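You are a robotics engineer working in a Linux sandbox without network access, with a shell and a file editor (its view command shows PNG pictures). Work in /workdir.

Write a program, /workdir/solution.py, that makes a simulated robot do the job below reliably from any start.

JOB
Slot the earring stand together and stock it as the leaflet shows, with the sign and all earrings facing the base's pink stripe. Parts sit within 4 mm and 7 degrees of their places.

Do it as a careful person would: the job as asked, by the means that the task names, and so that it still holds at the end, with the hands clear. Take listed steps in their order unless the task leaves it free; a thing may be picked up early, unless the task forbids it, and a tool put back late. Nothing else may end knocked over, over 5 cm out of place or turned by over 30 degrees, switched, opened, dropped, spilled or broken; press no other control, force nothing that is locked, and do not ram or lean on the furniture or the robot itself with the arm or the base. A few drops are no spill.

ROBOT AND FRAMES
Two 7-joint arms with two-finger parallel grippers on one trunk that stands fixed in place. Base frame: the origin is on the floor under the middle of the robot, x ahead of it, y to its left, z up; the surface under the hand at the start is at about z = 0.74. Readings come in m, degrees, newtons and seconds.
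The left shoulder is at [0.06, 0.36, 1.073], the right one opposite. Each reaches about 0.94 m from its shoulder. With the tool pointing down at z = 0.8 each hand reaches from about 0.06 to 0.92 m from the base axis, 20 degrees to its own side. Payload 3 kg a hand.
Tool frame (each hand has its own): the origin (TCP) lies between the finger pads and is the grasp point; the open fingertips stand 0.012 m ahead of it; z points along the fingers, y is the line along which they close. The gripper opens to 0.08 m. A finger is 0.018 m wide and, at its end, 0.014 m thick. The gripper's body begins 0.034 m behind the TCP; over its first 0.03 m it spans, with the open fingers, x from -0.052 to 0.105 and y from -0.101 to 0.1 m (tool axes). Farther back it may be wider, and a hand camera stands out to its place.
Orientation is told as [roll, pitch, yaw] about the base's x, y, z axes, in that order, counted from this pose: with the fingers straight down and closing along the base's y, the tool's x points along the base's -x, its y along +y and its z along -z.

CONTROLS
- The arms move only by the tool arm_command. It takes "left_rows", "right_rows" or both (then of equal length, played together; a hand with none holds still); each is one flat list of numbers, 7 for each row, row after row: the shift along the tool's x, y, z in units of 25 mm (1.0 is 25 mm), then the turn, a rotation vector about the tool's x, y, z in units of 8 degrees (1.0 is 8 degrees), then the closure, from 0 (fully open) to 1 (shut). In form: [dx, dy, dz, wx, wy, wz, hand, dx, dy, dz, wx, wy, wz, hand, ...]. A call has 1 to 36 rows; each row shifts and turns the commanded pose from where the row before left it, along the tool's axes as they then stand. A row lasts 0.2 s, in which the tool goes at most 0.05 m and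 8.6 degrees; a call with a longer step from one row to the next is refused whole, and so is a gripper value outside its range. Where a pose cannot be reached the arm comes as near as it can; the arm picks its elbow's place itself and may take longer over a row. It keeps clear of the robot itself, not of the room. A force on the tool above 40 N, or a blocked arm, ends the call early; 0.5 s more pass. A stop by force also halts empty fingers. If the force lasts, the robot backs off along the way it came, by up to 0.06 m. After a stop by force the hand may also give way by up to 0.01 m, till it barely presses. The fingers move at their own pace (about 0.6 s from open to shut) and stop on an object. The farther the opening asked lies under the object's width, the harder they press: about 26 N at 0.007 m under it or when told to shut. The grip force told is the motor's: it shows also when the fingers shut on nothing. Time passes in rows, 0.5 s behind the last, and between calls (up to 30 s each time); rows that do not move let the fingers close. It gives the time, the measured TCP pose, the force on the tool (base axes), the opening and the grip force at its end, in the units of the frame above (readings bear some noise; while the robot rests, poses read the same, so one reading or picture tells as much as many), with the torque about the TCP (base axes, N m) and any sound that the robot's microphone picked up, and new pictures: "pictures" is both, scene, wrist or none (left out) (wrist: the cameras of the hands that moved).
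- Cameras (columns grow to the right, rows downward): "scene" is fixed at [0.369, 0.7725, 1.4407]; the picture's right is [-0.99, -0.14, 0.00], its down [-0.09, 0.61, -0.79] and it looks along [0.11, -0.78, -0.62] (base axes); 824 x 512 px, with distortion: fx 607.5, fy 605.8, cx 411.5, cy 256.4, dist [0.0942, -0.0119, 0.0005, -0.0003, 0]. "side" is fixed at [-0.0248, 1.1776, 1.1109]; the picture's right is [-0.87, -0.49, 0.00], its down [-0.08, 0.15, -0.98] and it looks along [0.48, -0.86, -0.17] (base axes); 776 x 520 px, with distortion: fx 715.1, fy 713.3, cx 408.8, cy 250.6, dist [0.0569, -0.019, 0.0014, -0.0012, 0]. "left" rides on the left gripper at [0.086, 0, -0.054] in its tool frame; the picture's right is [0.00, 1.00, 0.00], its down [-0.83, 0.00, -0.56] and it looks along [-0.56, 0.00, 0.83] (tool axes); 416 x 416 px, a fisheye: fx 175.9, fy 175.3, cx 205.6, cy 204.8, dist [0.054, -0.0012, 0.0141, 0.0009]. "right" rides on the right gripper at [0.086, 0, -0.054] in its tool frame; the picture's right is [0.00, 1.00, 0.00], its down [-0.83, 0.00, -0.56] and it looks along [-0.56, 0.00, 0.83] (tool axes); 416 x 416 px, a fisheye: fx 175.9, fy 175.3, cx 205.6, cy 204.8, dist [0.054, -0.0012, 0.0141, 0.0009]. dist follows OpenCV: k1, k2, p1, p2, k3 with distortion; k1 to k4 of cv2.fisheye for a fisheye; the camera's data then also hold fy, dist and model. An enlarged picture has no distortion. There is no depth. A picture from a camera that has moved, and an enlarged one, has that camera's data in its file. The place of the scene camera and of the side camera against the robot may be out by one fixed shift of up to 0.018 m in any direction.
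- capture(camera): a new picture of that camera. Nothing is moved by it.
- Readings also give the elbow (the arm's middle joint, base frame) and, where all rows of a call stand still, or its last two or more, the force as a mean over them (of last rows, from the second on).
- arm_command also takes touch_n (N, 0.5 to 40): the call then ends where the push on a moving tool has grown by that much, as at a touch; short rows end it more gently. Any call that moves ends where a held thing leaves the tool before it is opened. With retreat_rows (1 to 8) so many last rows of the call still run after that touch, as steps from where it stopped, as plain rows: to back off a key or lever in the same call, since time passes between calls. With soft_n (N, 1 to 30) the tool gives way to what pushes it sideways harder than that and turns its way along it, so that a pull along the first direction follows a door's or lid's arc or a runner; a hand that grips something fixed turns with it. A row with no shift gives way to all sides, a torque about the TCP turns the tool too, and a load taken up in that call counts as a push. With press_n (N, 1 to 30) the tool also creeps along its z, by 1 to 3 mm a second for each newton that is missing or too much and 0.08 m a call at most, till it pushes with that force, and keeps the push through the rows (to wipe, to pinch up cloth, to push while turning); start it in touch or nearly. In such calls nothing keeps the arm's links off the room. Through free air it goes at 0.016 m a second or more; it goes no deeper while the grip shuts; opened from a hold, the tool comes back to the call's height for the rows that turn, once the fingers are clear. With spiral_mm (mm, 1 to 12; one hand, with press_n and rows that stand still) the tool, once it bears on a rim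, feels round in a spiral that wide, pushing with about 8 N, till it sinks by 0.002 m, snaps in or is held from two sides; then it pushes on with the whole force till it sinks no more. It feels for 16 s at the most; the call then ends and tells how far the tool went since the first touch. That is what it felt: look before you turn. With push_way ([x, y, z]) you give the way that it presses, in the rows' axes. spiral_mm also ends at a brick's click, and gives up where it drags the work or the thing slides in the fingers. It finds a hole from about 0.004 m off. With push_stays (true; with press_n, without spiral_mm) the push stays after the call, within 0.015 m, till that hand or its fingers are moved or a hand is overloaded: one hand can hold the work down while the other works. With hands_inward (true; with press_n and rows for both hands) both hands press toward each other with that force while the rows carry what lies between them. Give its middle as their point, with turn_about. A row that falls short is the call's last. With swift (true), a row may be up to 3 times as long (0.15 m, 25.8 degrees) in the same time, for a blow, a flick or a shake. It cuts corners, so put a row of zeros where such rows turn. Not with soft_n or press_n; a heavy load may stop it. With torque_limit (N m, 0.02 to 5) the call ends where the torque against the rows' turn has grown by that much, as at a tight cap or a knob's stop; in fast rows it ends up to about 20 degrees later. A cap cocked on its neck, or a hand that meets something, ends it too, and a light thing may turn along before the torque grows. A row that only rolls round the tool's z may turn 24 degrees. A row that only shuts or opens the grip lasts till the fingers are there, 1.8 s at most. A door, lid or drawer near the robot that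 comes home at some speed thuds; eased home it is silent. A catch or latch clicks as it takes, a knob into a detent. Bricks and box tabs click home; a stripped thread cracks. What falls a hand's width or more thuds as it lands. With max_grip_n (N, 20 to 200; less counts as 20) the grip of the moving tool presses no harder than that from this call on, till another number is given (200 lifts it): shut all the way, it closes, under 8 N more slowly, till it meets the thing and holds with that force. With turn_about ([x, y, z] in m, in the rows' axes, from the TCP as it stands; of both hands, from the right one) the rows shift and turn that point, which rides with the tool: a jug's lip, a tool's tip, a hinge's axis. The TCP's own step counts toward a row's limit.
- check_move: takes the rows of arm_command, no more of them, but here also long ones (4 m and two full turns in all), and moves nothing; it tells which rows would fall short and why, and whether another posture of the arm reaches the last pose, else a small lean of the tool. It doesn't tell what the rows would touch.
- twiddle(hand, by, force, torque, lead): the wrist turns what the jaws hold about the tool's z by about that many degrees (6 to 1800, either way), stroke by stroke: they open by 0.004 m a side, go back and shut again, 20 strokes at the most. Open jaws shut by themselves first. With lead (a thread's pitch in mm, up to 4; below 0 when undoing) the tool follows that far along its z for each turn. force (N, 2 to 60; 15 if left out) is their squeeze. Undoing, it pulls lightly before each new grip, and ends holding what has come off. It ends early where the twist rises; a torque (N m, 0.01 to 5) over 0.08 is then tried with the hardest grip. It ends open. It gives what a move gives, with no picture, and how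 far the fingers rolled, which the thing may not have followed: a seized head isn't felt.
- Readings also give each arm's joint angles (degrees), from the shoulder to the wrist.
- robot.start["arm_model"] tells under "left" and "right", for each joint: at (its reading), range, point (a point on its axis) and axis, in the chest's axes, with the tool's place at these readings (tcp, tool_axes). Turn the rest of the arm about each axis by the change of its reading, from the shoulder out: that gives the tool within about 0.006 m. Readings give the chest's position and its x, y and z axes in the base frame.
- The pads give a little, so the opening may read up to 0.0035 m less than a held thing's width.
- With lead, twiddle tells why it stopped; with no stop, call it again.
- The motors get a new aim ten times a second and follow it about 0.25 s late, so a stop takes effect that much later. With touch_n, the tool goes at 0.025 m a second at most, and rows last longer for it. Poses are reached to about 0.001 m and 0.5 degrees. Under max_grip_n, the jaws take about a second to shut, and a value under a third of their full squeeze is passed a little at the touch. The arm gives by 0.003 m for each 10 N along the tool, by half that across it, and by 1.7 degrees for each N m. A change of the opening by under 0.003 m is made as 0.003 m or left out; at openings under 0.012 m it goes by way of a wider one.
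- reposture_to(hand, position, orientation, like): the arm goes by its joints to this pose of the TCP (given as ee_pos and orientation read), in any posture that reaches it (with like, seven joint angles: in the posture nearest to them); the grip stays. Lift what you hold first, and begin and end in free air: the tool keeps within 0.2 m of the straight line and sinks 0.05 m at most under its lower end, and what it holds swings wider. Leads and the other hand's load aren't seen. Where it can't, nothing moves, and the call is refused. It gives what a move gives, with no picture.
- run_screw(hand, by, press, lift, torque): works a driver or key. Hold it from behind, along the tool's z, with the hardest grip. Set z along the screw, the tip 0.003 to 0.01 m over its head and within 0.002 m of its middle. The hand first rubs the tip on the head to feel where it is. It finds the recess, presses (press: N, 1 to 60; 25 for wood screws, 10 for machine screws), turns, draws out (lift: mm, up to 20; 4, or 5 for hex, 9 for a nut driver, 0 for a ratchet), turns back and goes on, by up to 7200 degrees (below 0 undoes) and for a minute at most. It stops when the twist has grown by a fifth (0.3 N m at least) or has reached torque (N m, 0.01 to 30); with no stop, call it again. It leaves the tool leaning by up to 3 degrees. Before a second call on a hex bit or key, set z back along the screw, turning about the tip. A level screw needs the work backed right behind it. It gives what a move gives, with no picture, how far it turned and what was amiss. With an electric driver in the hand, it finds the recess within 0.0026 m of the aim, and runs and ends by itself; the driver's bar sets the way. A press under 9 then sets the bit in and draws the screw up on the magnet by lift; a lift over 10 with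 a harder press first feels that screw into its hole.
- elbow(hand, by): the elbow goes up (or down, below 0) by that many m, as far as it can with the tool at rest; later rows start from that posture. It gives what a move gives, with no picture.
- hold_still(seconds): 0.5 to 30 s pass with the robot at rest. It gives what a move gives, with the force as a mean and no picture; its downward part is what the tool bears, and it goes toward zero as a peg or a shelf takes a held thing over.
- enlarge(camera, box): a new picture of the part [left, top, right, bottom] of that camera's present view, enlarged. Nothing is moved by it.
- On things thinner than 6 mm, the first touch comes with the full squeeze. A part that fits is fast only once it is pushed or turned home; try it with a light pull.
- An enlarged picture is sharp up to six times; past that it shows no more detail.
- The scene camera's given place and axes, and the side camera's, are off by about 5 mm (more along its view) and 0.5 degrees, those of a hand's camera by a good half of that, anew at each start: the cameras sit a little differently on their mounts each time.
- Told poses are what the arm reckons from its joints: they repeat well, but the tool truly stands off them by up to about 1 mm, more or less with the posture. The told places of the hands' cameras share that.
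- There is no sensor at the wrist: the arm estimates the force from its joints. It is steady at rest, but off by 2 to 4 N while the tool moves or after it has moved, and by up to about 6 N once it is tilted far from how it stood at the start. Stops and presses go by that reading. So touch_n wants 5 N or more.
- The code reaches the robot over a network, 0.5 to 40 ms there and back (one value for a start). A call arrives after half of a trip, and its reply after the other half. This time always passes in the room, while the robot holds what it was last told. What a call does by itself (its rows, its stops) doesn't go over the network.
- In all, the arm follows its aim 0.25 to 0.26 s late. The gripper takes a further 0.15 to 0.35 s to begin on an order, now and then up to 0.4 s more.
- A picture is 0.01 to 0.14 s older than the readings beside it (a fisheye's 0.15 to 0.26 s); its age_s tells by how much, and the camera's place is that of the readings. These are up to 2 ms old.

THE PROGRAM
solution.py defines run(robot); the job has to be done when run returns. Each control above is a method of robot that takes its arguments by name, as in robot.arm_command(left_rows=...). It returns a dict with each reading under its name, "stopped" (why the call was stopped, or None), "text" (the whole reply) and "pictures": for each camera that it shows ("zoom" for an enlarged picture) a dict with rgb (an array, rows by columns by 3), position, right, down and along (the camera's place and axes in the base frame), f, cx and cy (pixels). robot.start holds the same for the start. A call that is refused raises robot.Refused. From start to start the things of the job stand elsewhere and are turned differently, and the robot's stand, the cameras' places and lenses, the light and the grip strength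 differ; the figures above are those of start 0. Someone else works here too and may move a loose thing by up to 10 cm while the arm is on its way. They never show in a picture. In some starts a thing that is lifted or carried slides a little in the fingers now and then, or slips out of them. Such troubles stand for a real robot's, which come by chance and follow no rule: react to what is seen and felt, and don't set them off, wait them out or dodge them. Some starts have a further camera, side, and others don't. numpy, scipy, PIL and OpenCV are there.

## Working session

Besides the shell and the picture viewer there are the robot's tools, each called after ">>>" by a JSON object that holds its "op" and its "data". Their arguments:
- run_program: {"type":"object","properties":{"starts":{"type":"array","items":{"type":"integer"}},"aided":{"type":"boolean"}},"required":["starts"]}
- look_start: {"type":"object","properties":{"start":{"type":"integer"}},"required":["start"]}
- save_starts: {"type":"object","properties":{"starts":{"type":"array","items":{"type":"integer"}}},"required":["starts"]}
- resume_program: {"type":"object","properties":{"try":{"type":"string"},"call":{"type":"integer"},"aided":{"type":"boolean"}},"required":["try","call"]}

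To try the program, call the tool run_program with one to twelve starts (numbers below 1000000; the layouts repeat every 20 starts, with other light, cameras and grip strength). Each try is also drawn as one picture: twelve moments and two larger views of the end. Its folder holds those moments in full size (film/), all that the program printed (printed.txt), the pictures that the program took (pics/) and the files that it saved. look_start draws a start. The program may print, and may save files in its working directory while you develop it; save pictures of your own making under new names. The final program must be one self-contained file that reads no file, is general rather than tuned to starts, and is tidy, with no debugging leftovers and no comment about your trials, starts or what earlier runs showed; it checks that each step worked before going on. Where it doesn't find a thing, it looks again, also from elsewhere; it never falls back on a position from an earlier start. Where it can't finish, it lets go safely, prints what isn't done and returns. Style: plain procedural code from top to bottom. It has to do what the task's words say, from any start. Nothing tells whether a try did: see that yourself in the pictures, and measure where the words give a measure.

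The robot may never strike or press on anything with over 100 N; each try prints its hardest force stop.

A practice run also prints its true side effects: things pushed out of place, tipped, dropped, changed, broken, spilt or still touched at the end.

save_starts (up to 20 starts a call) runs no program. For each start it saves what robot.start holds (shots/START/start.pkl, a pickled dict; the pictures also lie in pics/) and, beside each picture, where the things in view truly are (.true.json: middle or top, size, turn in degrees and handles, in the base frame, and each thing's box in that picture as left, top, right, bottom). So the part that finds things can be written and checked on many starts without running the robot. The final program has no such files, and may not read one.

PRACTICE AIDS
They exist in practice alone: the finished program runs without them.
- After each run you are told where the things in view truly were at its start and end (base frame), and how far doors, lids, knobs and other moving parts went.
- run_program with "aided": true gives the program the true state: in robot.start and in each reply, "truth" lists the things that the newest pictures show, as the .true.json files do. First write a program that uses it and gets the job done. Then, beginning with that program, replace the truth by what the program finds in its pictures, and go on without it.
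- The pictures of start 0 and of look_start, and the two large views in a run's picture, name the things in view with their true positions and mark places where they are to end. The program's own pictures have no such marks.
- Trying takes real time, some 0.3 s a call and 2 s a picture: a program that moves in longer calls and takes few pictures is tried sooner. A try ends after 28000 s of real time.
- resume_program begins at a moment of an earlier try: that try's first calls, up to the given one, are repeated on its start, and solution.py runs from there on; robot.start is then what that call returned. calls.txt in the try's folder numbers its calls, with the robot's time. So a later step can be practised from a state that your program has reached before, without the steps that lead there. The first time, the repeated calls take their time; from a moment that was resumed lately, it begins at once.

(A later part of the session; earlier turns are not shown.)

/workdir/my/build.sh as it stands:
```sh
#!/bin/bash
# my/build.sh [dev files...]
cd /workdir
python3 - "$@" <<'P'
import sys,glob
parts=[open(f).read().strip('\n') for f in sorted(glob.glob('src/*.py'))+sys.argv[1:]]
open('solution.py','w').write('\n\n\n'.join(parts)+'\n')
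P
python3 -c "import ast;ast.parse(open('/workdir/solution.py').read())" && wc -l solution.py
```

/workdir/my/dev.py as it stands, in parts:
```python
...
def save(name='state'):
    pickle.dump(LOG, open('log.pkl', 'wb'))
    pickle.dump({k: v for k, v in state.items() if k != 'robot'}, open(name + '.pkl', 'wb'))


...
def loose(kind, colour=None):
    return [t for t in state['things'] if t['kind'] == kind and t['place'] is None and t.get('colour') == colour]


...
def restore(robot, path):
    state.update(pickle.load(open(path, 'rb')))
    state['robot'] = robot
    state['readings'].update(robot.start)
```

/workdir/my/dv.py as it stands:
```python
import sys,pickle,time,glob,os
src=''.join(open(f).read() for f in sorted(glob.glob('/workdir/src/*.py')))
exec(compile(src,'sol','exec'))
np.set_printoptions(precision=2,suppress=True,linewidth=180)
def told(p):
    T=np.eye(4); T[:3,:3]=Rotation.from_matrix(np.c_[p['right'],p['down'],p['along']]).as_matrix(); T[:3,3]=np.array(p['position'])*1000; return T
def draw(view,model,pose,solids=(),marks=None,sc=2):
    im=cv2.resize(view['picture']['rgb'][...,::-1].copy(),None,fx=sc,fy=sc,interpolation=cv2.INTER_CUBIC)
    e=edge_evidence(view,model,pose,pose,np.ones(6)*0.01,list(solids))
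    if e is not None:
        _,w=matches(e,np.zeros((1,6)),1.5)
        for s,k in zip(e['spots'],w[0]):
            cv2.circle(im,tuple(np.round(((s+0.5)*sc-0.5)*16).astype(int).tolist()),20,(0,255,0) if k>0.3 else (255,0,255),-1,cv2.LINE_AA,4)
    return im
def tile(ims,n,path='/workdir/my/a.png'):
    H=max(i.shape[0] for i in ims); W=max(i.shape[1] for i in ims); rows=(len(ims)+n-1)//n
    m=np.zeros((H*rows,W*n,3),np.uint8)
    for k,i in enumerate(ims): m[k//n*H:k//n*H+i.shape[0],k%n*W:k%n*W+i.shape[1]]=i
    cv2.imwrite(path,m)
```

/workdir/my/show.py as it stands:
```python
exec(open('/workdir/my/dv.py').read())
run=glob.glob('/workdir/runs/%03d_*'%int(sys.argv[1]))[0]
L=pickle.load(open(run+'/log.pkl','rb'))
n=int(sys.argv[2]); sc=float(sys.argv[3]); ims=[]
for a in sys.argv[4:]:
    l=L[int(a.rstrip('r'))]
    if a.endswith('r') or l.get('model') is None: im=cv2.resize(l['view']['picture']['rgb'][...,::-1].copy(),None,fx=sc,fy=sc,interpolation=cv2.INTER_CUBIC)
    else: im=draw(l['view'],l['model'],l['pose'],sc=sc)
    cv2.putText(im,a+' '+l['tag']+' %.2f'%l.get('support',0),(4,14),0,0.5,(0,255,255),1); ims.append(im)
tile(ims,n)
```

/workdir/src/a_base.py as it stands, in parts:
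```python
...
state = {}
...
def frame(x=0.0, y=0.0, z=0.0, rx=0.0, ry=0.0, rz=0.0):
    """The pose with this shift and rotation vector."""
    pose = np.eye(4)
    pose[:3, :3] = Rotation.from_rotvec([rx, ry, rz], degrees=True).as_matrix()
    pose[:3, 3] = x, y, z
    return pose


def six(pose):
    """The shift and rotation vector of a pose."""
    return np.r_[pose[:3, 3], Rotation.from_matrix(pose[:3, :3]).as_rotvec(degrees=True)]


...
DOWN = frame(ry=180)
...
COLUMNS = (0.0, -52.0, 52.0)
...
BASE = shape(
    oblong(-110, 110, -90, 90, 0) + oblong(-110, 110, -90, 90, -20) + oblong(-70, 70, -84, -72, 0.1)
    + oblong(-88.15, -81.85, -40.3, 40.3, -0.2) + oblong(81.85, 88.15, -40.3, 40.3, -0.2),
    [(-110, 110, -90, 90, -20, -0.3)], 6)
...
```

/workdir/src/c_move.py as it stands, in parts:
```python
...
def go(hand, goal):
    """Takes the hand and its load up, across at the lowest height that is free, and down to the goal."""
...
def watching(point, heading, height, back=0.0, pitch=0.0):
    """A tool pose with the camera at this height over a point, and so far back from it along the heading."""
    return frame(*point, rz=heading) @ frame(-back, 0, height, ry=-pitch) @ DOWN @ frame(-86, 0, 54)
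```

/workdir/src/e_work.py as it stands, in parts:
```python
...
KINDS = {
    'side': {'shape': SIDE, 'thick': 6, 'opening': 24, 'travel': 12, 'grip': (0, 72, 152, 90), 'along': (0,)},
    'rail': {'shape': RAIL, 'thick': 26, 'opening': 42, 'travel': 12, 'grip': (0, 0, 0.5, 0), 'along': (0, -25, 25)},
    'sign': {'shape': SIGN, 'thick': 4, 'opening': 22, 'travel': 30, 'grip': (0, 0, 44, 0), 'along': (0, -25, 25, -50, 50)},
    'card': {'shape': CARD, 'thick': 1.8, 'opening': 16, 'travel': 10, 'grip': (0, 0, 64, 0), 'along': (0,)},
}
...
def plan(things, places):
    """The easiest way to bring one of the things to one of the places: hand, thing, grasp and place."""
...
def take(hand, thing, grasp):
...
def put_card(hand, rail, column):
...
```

>>> {"op": "run_program", "data": {"starts": [0], "aided": true}}

```text
start 0: the program ran to its end; ended at 217 s after 162 calls; force stops 0; side effects: none; picture: runs/008_start0/film.png
truly, at the start (base frame, m): stand base middle [0.489, -0.088, 0.75], turned -88.0 degrees; stepped side middle [0.489, -0.438, 0.839], turned -89.0 degrees; stepped side middle [0.49, -0.488, 0.839], turned -89.0 degrees; teal display card middle [0.428, -0.277, 0.777], turned -89.0 degrees; purple display card middle [0.429, -0.332, 0.777], turned -89.0 degrees; yellow display card middle [0.43, -0.387, 0.777], turned -89.0 degrees; yellow display card middle [0.478, -0.276, 0.777], turned -89.0 degrees; teal display card middle [0.479, -0.331, 0.777], turned -89.0 degrees; purple display card middle [0.48, -0.386, 0.777], turned -89.0 degrees; purple display card middle [0.528, -0.276, 0.777], turned -89.0 degrees; yellow display card middle [0.529, -0.331, 0.777], turned -89.0 degrees; teal display card middle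 [0.53, -0.385, 0.777], turned -89.0 degrees; card rail middle [0.368, 0.175, 0.761], turned -82.0 degrees; card rail middle [0.422, 0.183, 0.761], turned -82.0 degrees; card rail middle [0.477, 0.191, 0.761], turned -82.0 degrees; header sign middle [0.531, 0.199, 0.77], turned -82.0 degrees
truly, at the end (base frame, m): stand base middle [0.489, -0.088, 0.75], turned -88.0 degrees; stepped side middle [0.496, -0.003, 0.841], turned -88.0 degrees; stepped side middle [0.501, -0.173, 0.841], turned -88.0 degrees; teal display card middle [0.428, -0.277, 0.777], turned -89.0 degrees; purple display card middle [0.429, -0.332, 0.777], turned -89.0 degrees; yellow display card middle [0.43, -0.387, 0.777], turned -89.0 degrees; yellow display card middle [0.478, -0.276, 0.777], turned -89.0 degrees; teal display card middle [0.479, -0.331, 0.777], turned -89.0 degrees; purple display card middle [0.48, -0.386, 0.777], turned -89.0 degrees; purple display card middle [0.528, -0.276, 0.777], turned -89.0 degrees; yellow display card middle [0.529, -0.331, 0.777], turned -89.0 degrees; teal display card middle [0.53, -0.386, 0.777], turned -89.0 degrees; card rail middle [0.443, -0.089, 0.787], turned -88.0 degrees; card rail middle [0.488, -0.088, 0.822], turned -88.0 degrees; card rail middle [0.53, -0.087, 0.857], turned -88.0 degrees; header sign middle [0.562, -0.086, 0.931], turned -88.0 degrees
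0.02 -0.32 -0.07] [-0.2, -0.7, -0.3] 93.0
  13 after 0.86 [ 0.03  0.56 -0.34  0.1  -0.14 -0.09]
rail left 0.48 [ 0.   0.   0.5  0.  -0.   0. ] 96.2
  14 take 0.93 [ 0.31  0.68  1.    0.2  -0.07  0.43]
gap 25.2 [-0.46  0.21 -0.62  0.1   0.07 -0.07] [0.9, -0.2, 0.9]
  15 far 0.71 [ 0.5   0.01  0.59 -0.2   0.41 -0.02]
  16 own 0.82 [-0.06 -0.05  0.05  0.03  0.15 -0.  ]
  17 both 0.81 [-0.13 -0.06  0.11 -0.14  0.26 -0.  ]
  18 hover 0.87 [ 0.17  0.08  0.02 -0.01 -0.21 -0.03]
  19 stand 0.78 [ 0.05 -0.17  0.08 -0.11  0.02  0.29]
settled [ 0.09  0.02 14.95 -0.05  0.07  0.2 ]
down True [0.06 0.05 0.35 0.05 0.07 0.2 ] [1.9, -1.1, -1.1] 123.6
  20 after 0.95 [-0.01 -0.11  0.76  0.13  0.16  0.14]
rail left 0.51 [ 0.   0.   0.5  0.  -0.   0. ] 127.6
  21 take 0.92 [ 0.49  1.12  1.06  0.05 -0.07  0.43]
gap 25.2 [-0.22  0.76 -1.31  0.05 -0.03 -0.27] [0.3, -0.9, 0.4]
  22 far 0.7 [ 0.    0.03  0.72 -0.29  0.42 -0.04]
  23 own 0.83 [-0.38 -0.06 -0.05 -0.02  0.08  0.19]
  24 both 0.81 [-0.45 -0.09  0.08 -0.27  0.24  0.19]
  25 hover 0.83 [ 0.04  0.07 -0.13  0.   -0.14 -0.05]
  26 stand 0.78 [-0.13  0.    0.32  0.01  0.07  0.1 ]
settled [ 0.16  0.3  14.98  0.15  0.06  0.13]
down True [-0.24  0.33  0.38  0.15  0.06  0.13] [3.1, 0.9, 0.4] 150.7
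  27 after 0.93 [-0.19  0.24  0.1   0.22  0.17  0.09]
rail left 0.6 [ 0.   0.   0.5  0.  -0.   0. ] 154.1
  28 take 0.92 [ 0.35  0.61  0.85  0.03 -0.05  0.42]
gap 25.2 [ 0.46  0.95 -0.76  0.03 -0.15 -0.08] [2.5, -1.2, 0.7]
  29 far 0.71 [-0.08  0.02  1.35 -0.15  0.37 -0.02]
  30 own 0.79 [-0.24 -0.04 -0.29  0.03  0.04  0.05]
  31 both 0.78 [-0.29 -0.07 -0.1  -0.09  0.22  0.06]
  32 hover 0.83 [ 0.08  0.04 -0.16 -0.01 -0.17 -0.03]
  33 stand 0.81 [-0.1   0.07  0.1  -0.03  0.03 -0.06]
settled [ 0.31  0.09 14.44 -0.09 -0.1  -0.09]
down True [ 0.1  -0.18  0.54 -0.09 -0.1  -0.09] [-0.1, 0.7, -0.6] 177.3
  34 after 0.92 [0.2  0.35 0.24 0.17 0.16 0.07]
sign left 0.58 [ 0.  0. 44.  0. -0.  0.] 180.8
  35 take 0.77 [ 0.5   0.75  0.98 -0.15  0.09  0.44]
gap 3.9 [ 0.7   0.58 -0.2  -0.05  0.11 -0.06] [0.0, -1.7, -0.9]
  36 far 0.88 [ 0.87 -0.32  0.57  0.24  0.24 -0.19]
  37 own 0.85 [ 0.7  -0.05  1.55 -0.01  0.01  0.  ]
  38 both 0.86 [ 0.61 -0.08  1.62  0.25  0.24  0.  ]
  39 hover 0.88 [-0.17  0.04 -0.23  0.01  0.03 -0.04]
  40 stand 0.81 [-0.19  0.27  0.03 -0.    0.01 -0.02]
settled [-0.05  0.11 32.98 -0.04 -0.17  0.09]
down True [-0.25 -0.12  0.38 -0.04 -0.17  0.09] [1.6, -1.5, 0.7] 210.2
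  41 after 0.83 [-0.05 -0.03  0.56  0.03  0.69  0.06]
```

```bash
cd /workdir && tail -3 runs/008_start0/calls.txt; ls runs/008_start0; cat > my/r2.py <<'E'

def run(robot):
    global WATCH, park
    restore(robot, '/workdir/runs/008_start0/state.pkl')
    for t in state['things']:
        t['shape'] = BASE if t['kind'] == 'base' else KINDS[t['kind']]['shape']
    rails = sorted([t for t in state['things'] if t['kind'] == 'rail'], key=lambda t: -t['pose'][2, 3])
    try:
        go('left', watching((470, -88, 860), -85, 50, 360, 50))
        WATCH = True
        park = lambda hand: None
        for rail, colour, n in zip(rails, ('purple', 'teal', 'yellow'), (1, 2, 2)):
            for column in COLUMNS[:n]:
                cost, hand, thing, grasp, place = plan(loose('card', colour), [frame(column, *rail['place'][1:3, 3] - [0, 10])])
                print(colour, hand, round(cost, 2), six(grasp @ DOWN), state['readings']['time'])
                take(hand, thing, grasp)
                put_card(hand, rail, column)
    finally:
        save()
E
my/build.sh my/dev.py my/r2.py
```

```text
160 213.7 s hold_still
161 213.7 s enlarge
162 217.1 s arm_command
calls.txt
film
film.png
log.pkl
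pics
printed.txt
solution.py
state.pkl
state0.pkl
state1.pkl
state2.pkl
state3.pkl
state4.pkl
state5.pkl
803 solution.py
```

>>> {"op": "resume_program", "data": {"try": "runs/008_start0", "call": 162, "aided": true}}

```text
start 0: the program ran to its end; ended at 359 s after 126 calls; force stops 0; side effects: none; picture: runs/009_start0/film.png
truly, at the start (base frame, m): stand base middle [0.489, -0.088, 0.75], turned -88.0 degrees; stepped side middle [0.489, -0.438, 0.839], turned -89.0 degrees; stepped side middle [0.49, -0.488, 0.839], turned -89.0 degrees; teal display card middle [0.428, -0.277, 0.777], turned -89.0 degrees; purple display card middle [0.429, -0.332, 0.777], turned -89.0 degrees; yellow display card middle [0.43, -0.387, 0.777], turned -89.0 degrees; yellow display card middle [0.478, -0.276, 0.777], turned -89.0 degrees; teal display card middle [0.479, -0.331, 0.777], turned -89.0 degrees; purple display card middle [0.48, -0.386, 0.777], turned -89.0 degrees; purple display card middle [0.528, -0.276, 0.777], turned -89.0 degrees; yellow display card middle [0.529, -0.331, 0.777], turned -89.0 degrees; teal display card middle [0.53, -0.385, 0.777], turned -89.0 degrees; card rail middle [0.368, 0.175, 0.761], turned -82.0 degrees; card rail middle [0.422, 0.183, 0.761], turned -82.0 degrees; card rail middle [0.477, 0.191, 0.761], turned -82.0 degrees; header sign middle [0.531, 0.199, 0.77], turned -82.0 degrees
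truly, at the end (base frame, m): stand base middle [0.489, -0.088, 0.75], turned -88.0 degrees; stepped side middle [0.496, -0.003, 0.841], turned -88.0 degrees; stepped side middle [0.5, -0.173, 0.841], turned -88.0 degrees; teal display card middle [0.489, -0.084, 0.853], turned -88.0 degrees; purple display card middle [0.53, -0.087, 0.884], turned -89.0 degrees; yellow display card middle [0.442, -0.089, 0.814], turned -89.0 degrees; yellow display card middle [0.44, -0.033, 0.818], turned -90.0 degrees; teal display card middle [0.51, -0.059, 0.761], turned -65.0 degrees; purple display card middle [0.485, -0.386, 0.777], turned -91.0 degrees; purple display card middle [0.536, -0.277, 0.777], turned -91.0 degrees; yellow display card middle [0.536, -0.332, 0.777], turned -91.0 degrees; teal display card middle [0.535, -0.387, 0.777], turned -91.0 degrees; card rail middle [0.443, -0.089, 0.787], turned -89.0 degrees; card rail middle [0.488, -0.088, 0.822], turned -89.0 degrees; card rail middle [0.53, -0.086, 0.857], turned -89.0 degrees; header sign middle [0.561, -0.085, 0.931], turned -89.0 degrees
.4 [-0.66 -1.19  0.44  0.13  0.09  0.02] [-1.1, -0.2, 0.6]
  1 hover 0.73 [ 0.32  0.07 -0.07  0.23 -0.05  0.2 ]
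  2 rail 0.87 [ 0.    0.08 -0.03 -0.    0.   -0.34]
lean 4.0 settled [-0.2   0.58  2.63  3.65  0.12 -0.4 ] [-0.4, -0.6, -0.2]
down True [ 0.11  0.59 -4.86  3.65  0.02 -0.4 ] [0.8, -0.4, 0.2] 241.0
  3 watch in
  4 watch open
  5 after 0.63 [-0.06  0.37  0.05  3.95  0.5   0.13]
teal right 0.44 [  0.   0.  64.   0.  -0. 180.] 247.0
  6 take 0.59 [-2.28 -0.35 -0.74 -2.01  0.24 -0.23]
gap 1.4 [-0.39 -1.66  0.34  0.01 -0.07  0.06] [-1.0, 0.1, -0.1]
  7 hover 0.77 [ 0.12 -0.1   0.33  0.11 -0.02  0.36]
  8 rail 0.9 [-0.   -0.12  0.11  0.    0.   -0.31]
lean 16.0 settled [-0.21  0.8   2.7  16.12  0.16  0.19] [0.5, 0.3, 0.1]
down True [-0.21  1.01 -1.7  16.12  0.16  0.19] [0.3, 0.3, -0.3] 269.3
  9 watch in
  10 watch open
last lean 20.0 6.4
  11 watch up
  12 after 0.4 [ 0.17  0.92  1.91  4.37 -0.46 -0.07]
teal right 0.48 [  0.   0.  64.   0.  -0. 180.] 277.9
  13 take 0.6 [ 0.11  0.4  -0.96 -1.37  0.04 -0.4 ]
gap 1.4 [ 0.12 -2.16  0.06  0.17  0.13  0.1 ] [0.4, 0.0, 1.5]
  14 hover 0.65 [ 0.28 -0.09 -0.38  0.15 -0.07  0.37]
  15 rail 0.61 [-0.31 -1.42  0.65  0.05  0.01 -0.1 ]
lean 16.0 settled [ 0.13  0.63  2.88 16.01 -0.03  0.07] [2.9, 0.2, 2.1]
down True [-0.08  0.74  0.54 16.21  0.08  0.06] [2.9, -0.3, 8.7] 298.8
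  16 watch in
  17 watch open
last lean 20.0 5.0
  18 watch up
  19 after 0.21 [ 0.11  0.29  1.44  2.41 -0.21  0.01]
yellow right 0.42 [  0.   0.  64.   0.  -0. 180.] 309.0
  20 take 0.65 [-0.97  0.47 -1.09 -2.07  0.23 -0.79]
gap 1.4 [ 0.66 -2.38 -0.05  0.07  0.02 -0.19] [-0.3, -0.5, 1.1]
  21 hover 0.84 [ 0.36 -0.08 -0.36  0.08  0.07  0.41]
  22 rail 0.81 [-0.01 -0.77 -0.05  0.26  0.01 -0.54]
lean 10.0 settled [ 0.38  0.51  2.54 10.04 -0.01 -0.12] [0.9, 0.7, 0.7]
down True [ 0.21  0.79 -3.18  9.94 -0.02 -0.22] [0.7, 1.2, 0.3] 326.3
  23 watch in
  24 watch open
last lean 13.0 6.4
  25 watch up
  26 after 0.8 [-0.37  0.16 -1.09  1.98  0.24  0.06]
yellow right 0.46 [  0.   0.  64.   0.  -0. 180.] 334.5
  27 take 0.45 [-1.16  2.    0.89 -2.56  0.3  -2.99]
gap 1.1 [ 0.11 -3.39 -0.9   0.26 -0.05 -0.5 ] [-0.5, 0.0, 0.4]
  28 hover 0.74 [-0.39 -0.14 -0.08  0.27 -0.06  0.36]
  29 rail 0.74 [ 0.07 -0.02 -0.09  0.02 -0.02  0.11]
lean 3.0 settled [-0.3  -0.09  2.98  2.81  0.02 -0.09] [0.4, 0.3, 0.6]
down False [-0.17  0.51  0.28  2.82 -0.08 -0.08] [0.4, 0.1, 1.4] 353.2
  30 watch in
  31 watch open
  32 after 0.61 [ 0.11 -0.19 -1.05  3.58  0.68 -0.45]
```

```bash
cd /workdir && head -4 runs/009_start0/printed.txt; python3 my/show.py 9 5 0.9 3 4 9 10 11 16 17 18 23 24 25 30 31 0 13
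```

```text
purple right 0.46 [  0.   0.  64.   0.  -0. 180.] 218.8
  0 take 0.66 [-0.42  0.23 -0.67 -1.13  0.09 -0.28]
gap 1.4 [-0.66 -1.19  0.44  0.13  0.09  0.02] [-1.1, -0.2, 0.6]
  1 hover 0.73 [ 0.32  0.07 -0.07  0.23 -0.05  0.2 ]
```

View /workdir/my/a.png

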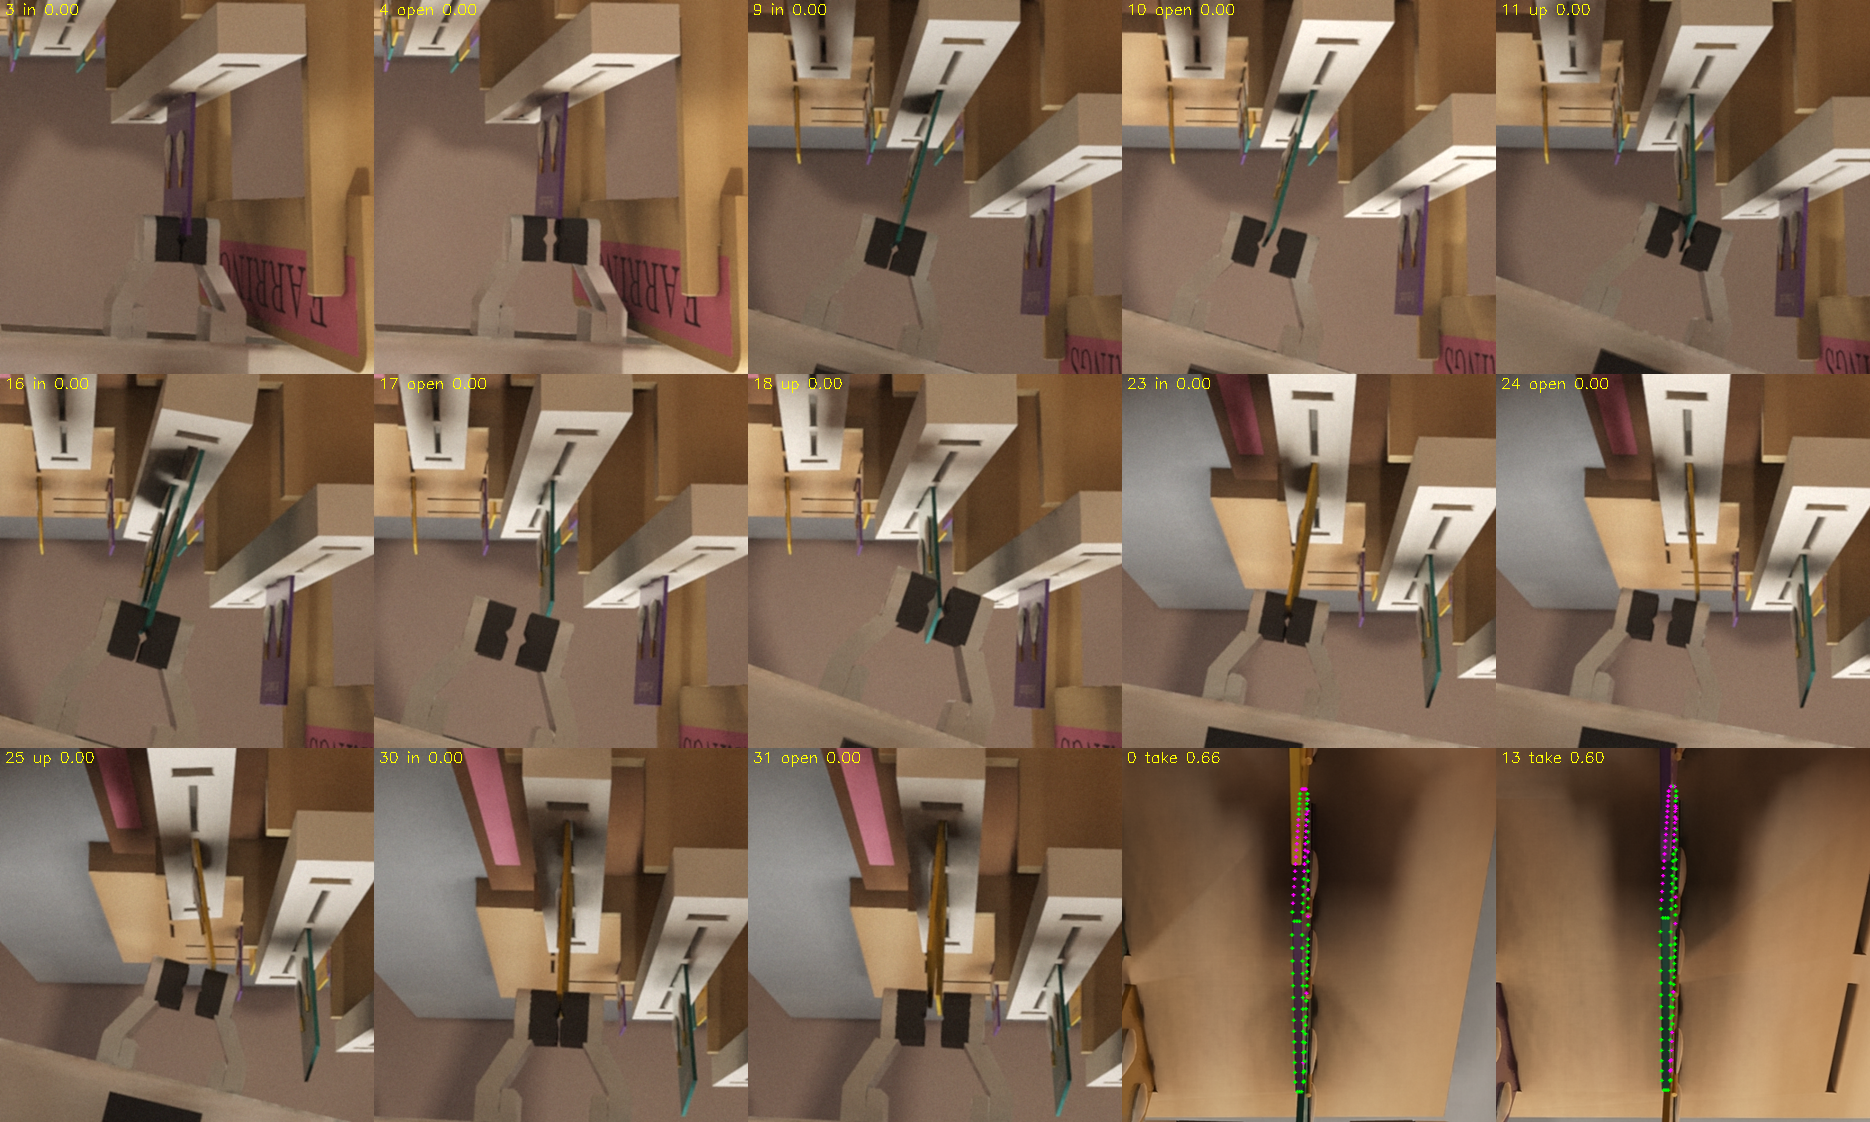

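```bash
cd /workdir && python3 my/show.py 9 4 1.15 1r 7r 14r 28r 7 8 15 29 
```

```text
(no output)
```

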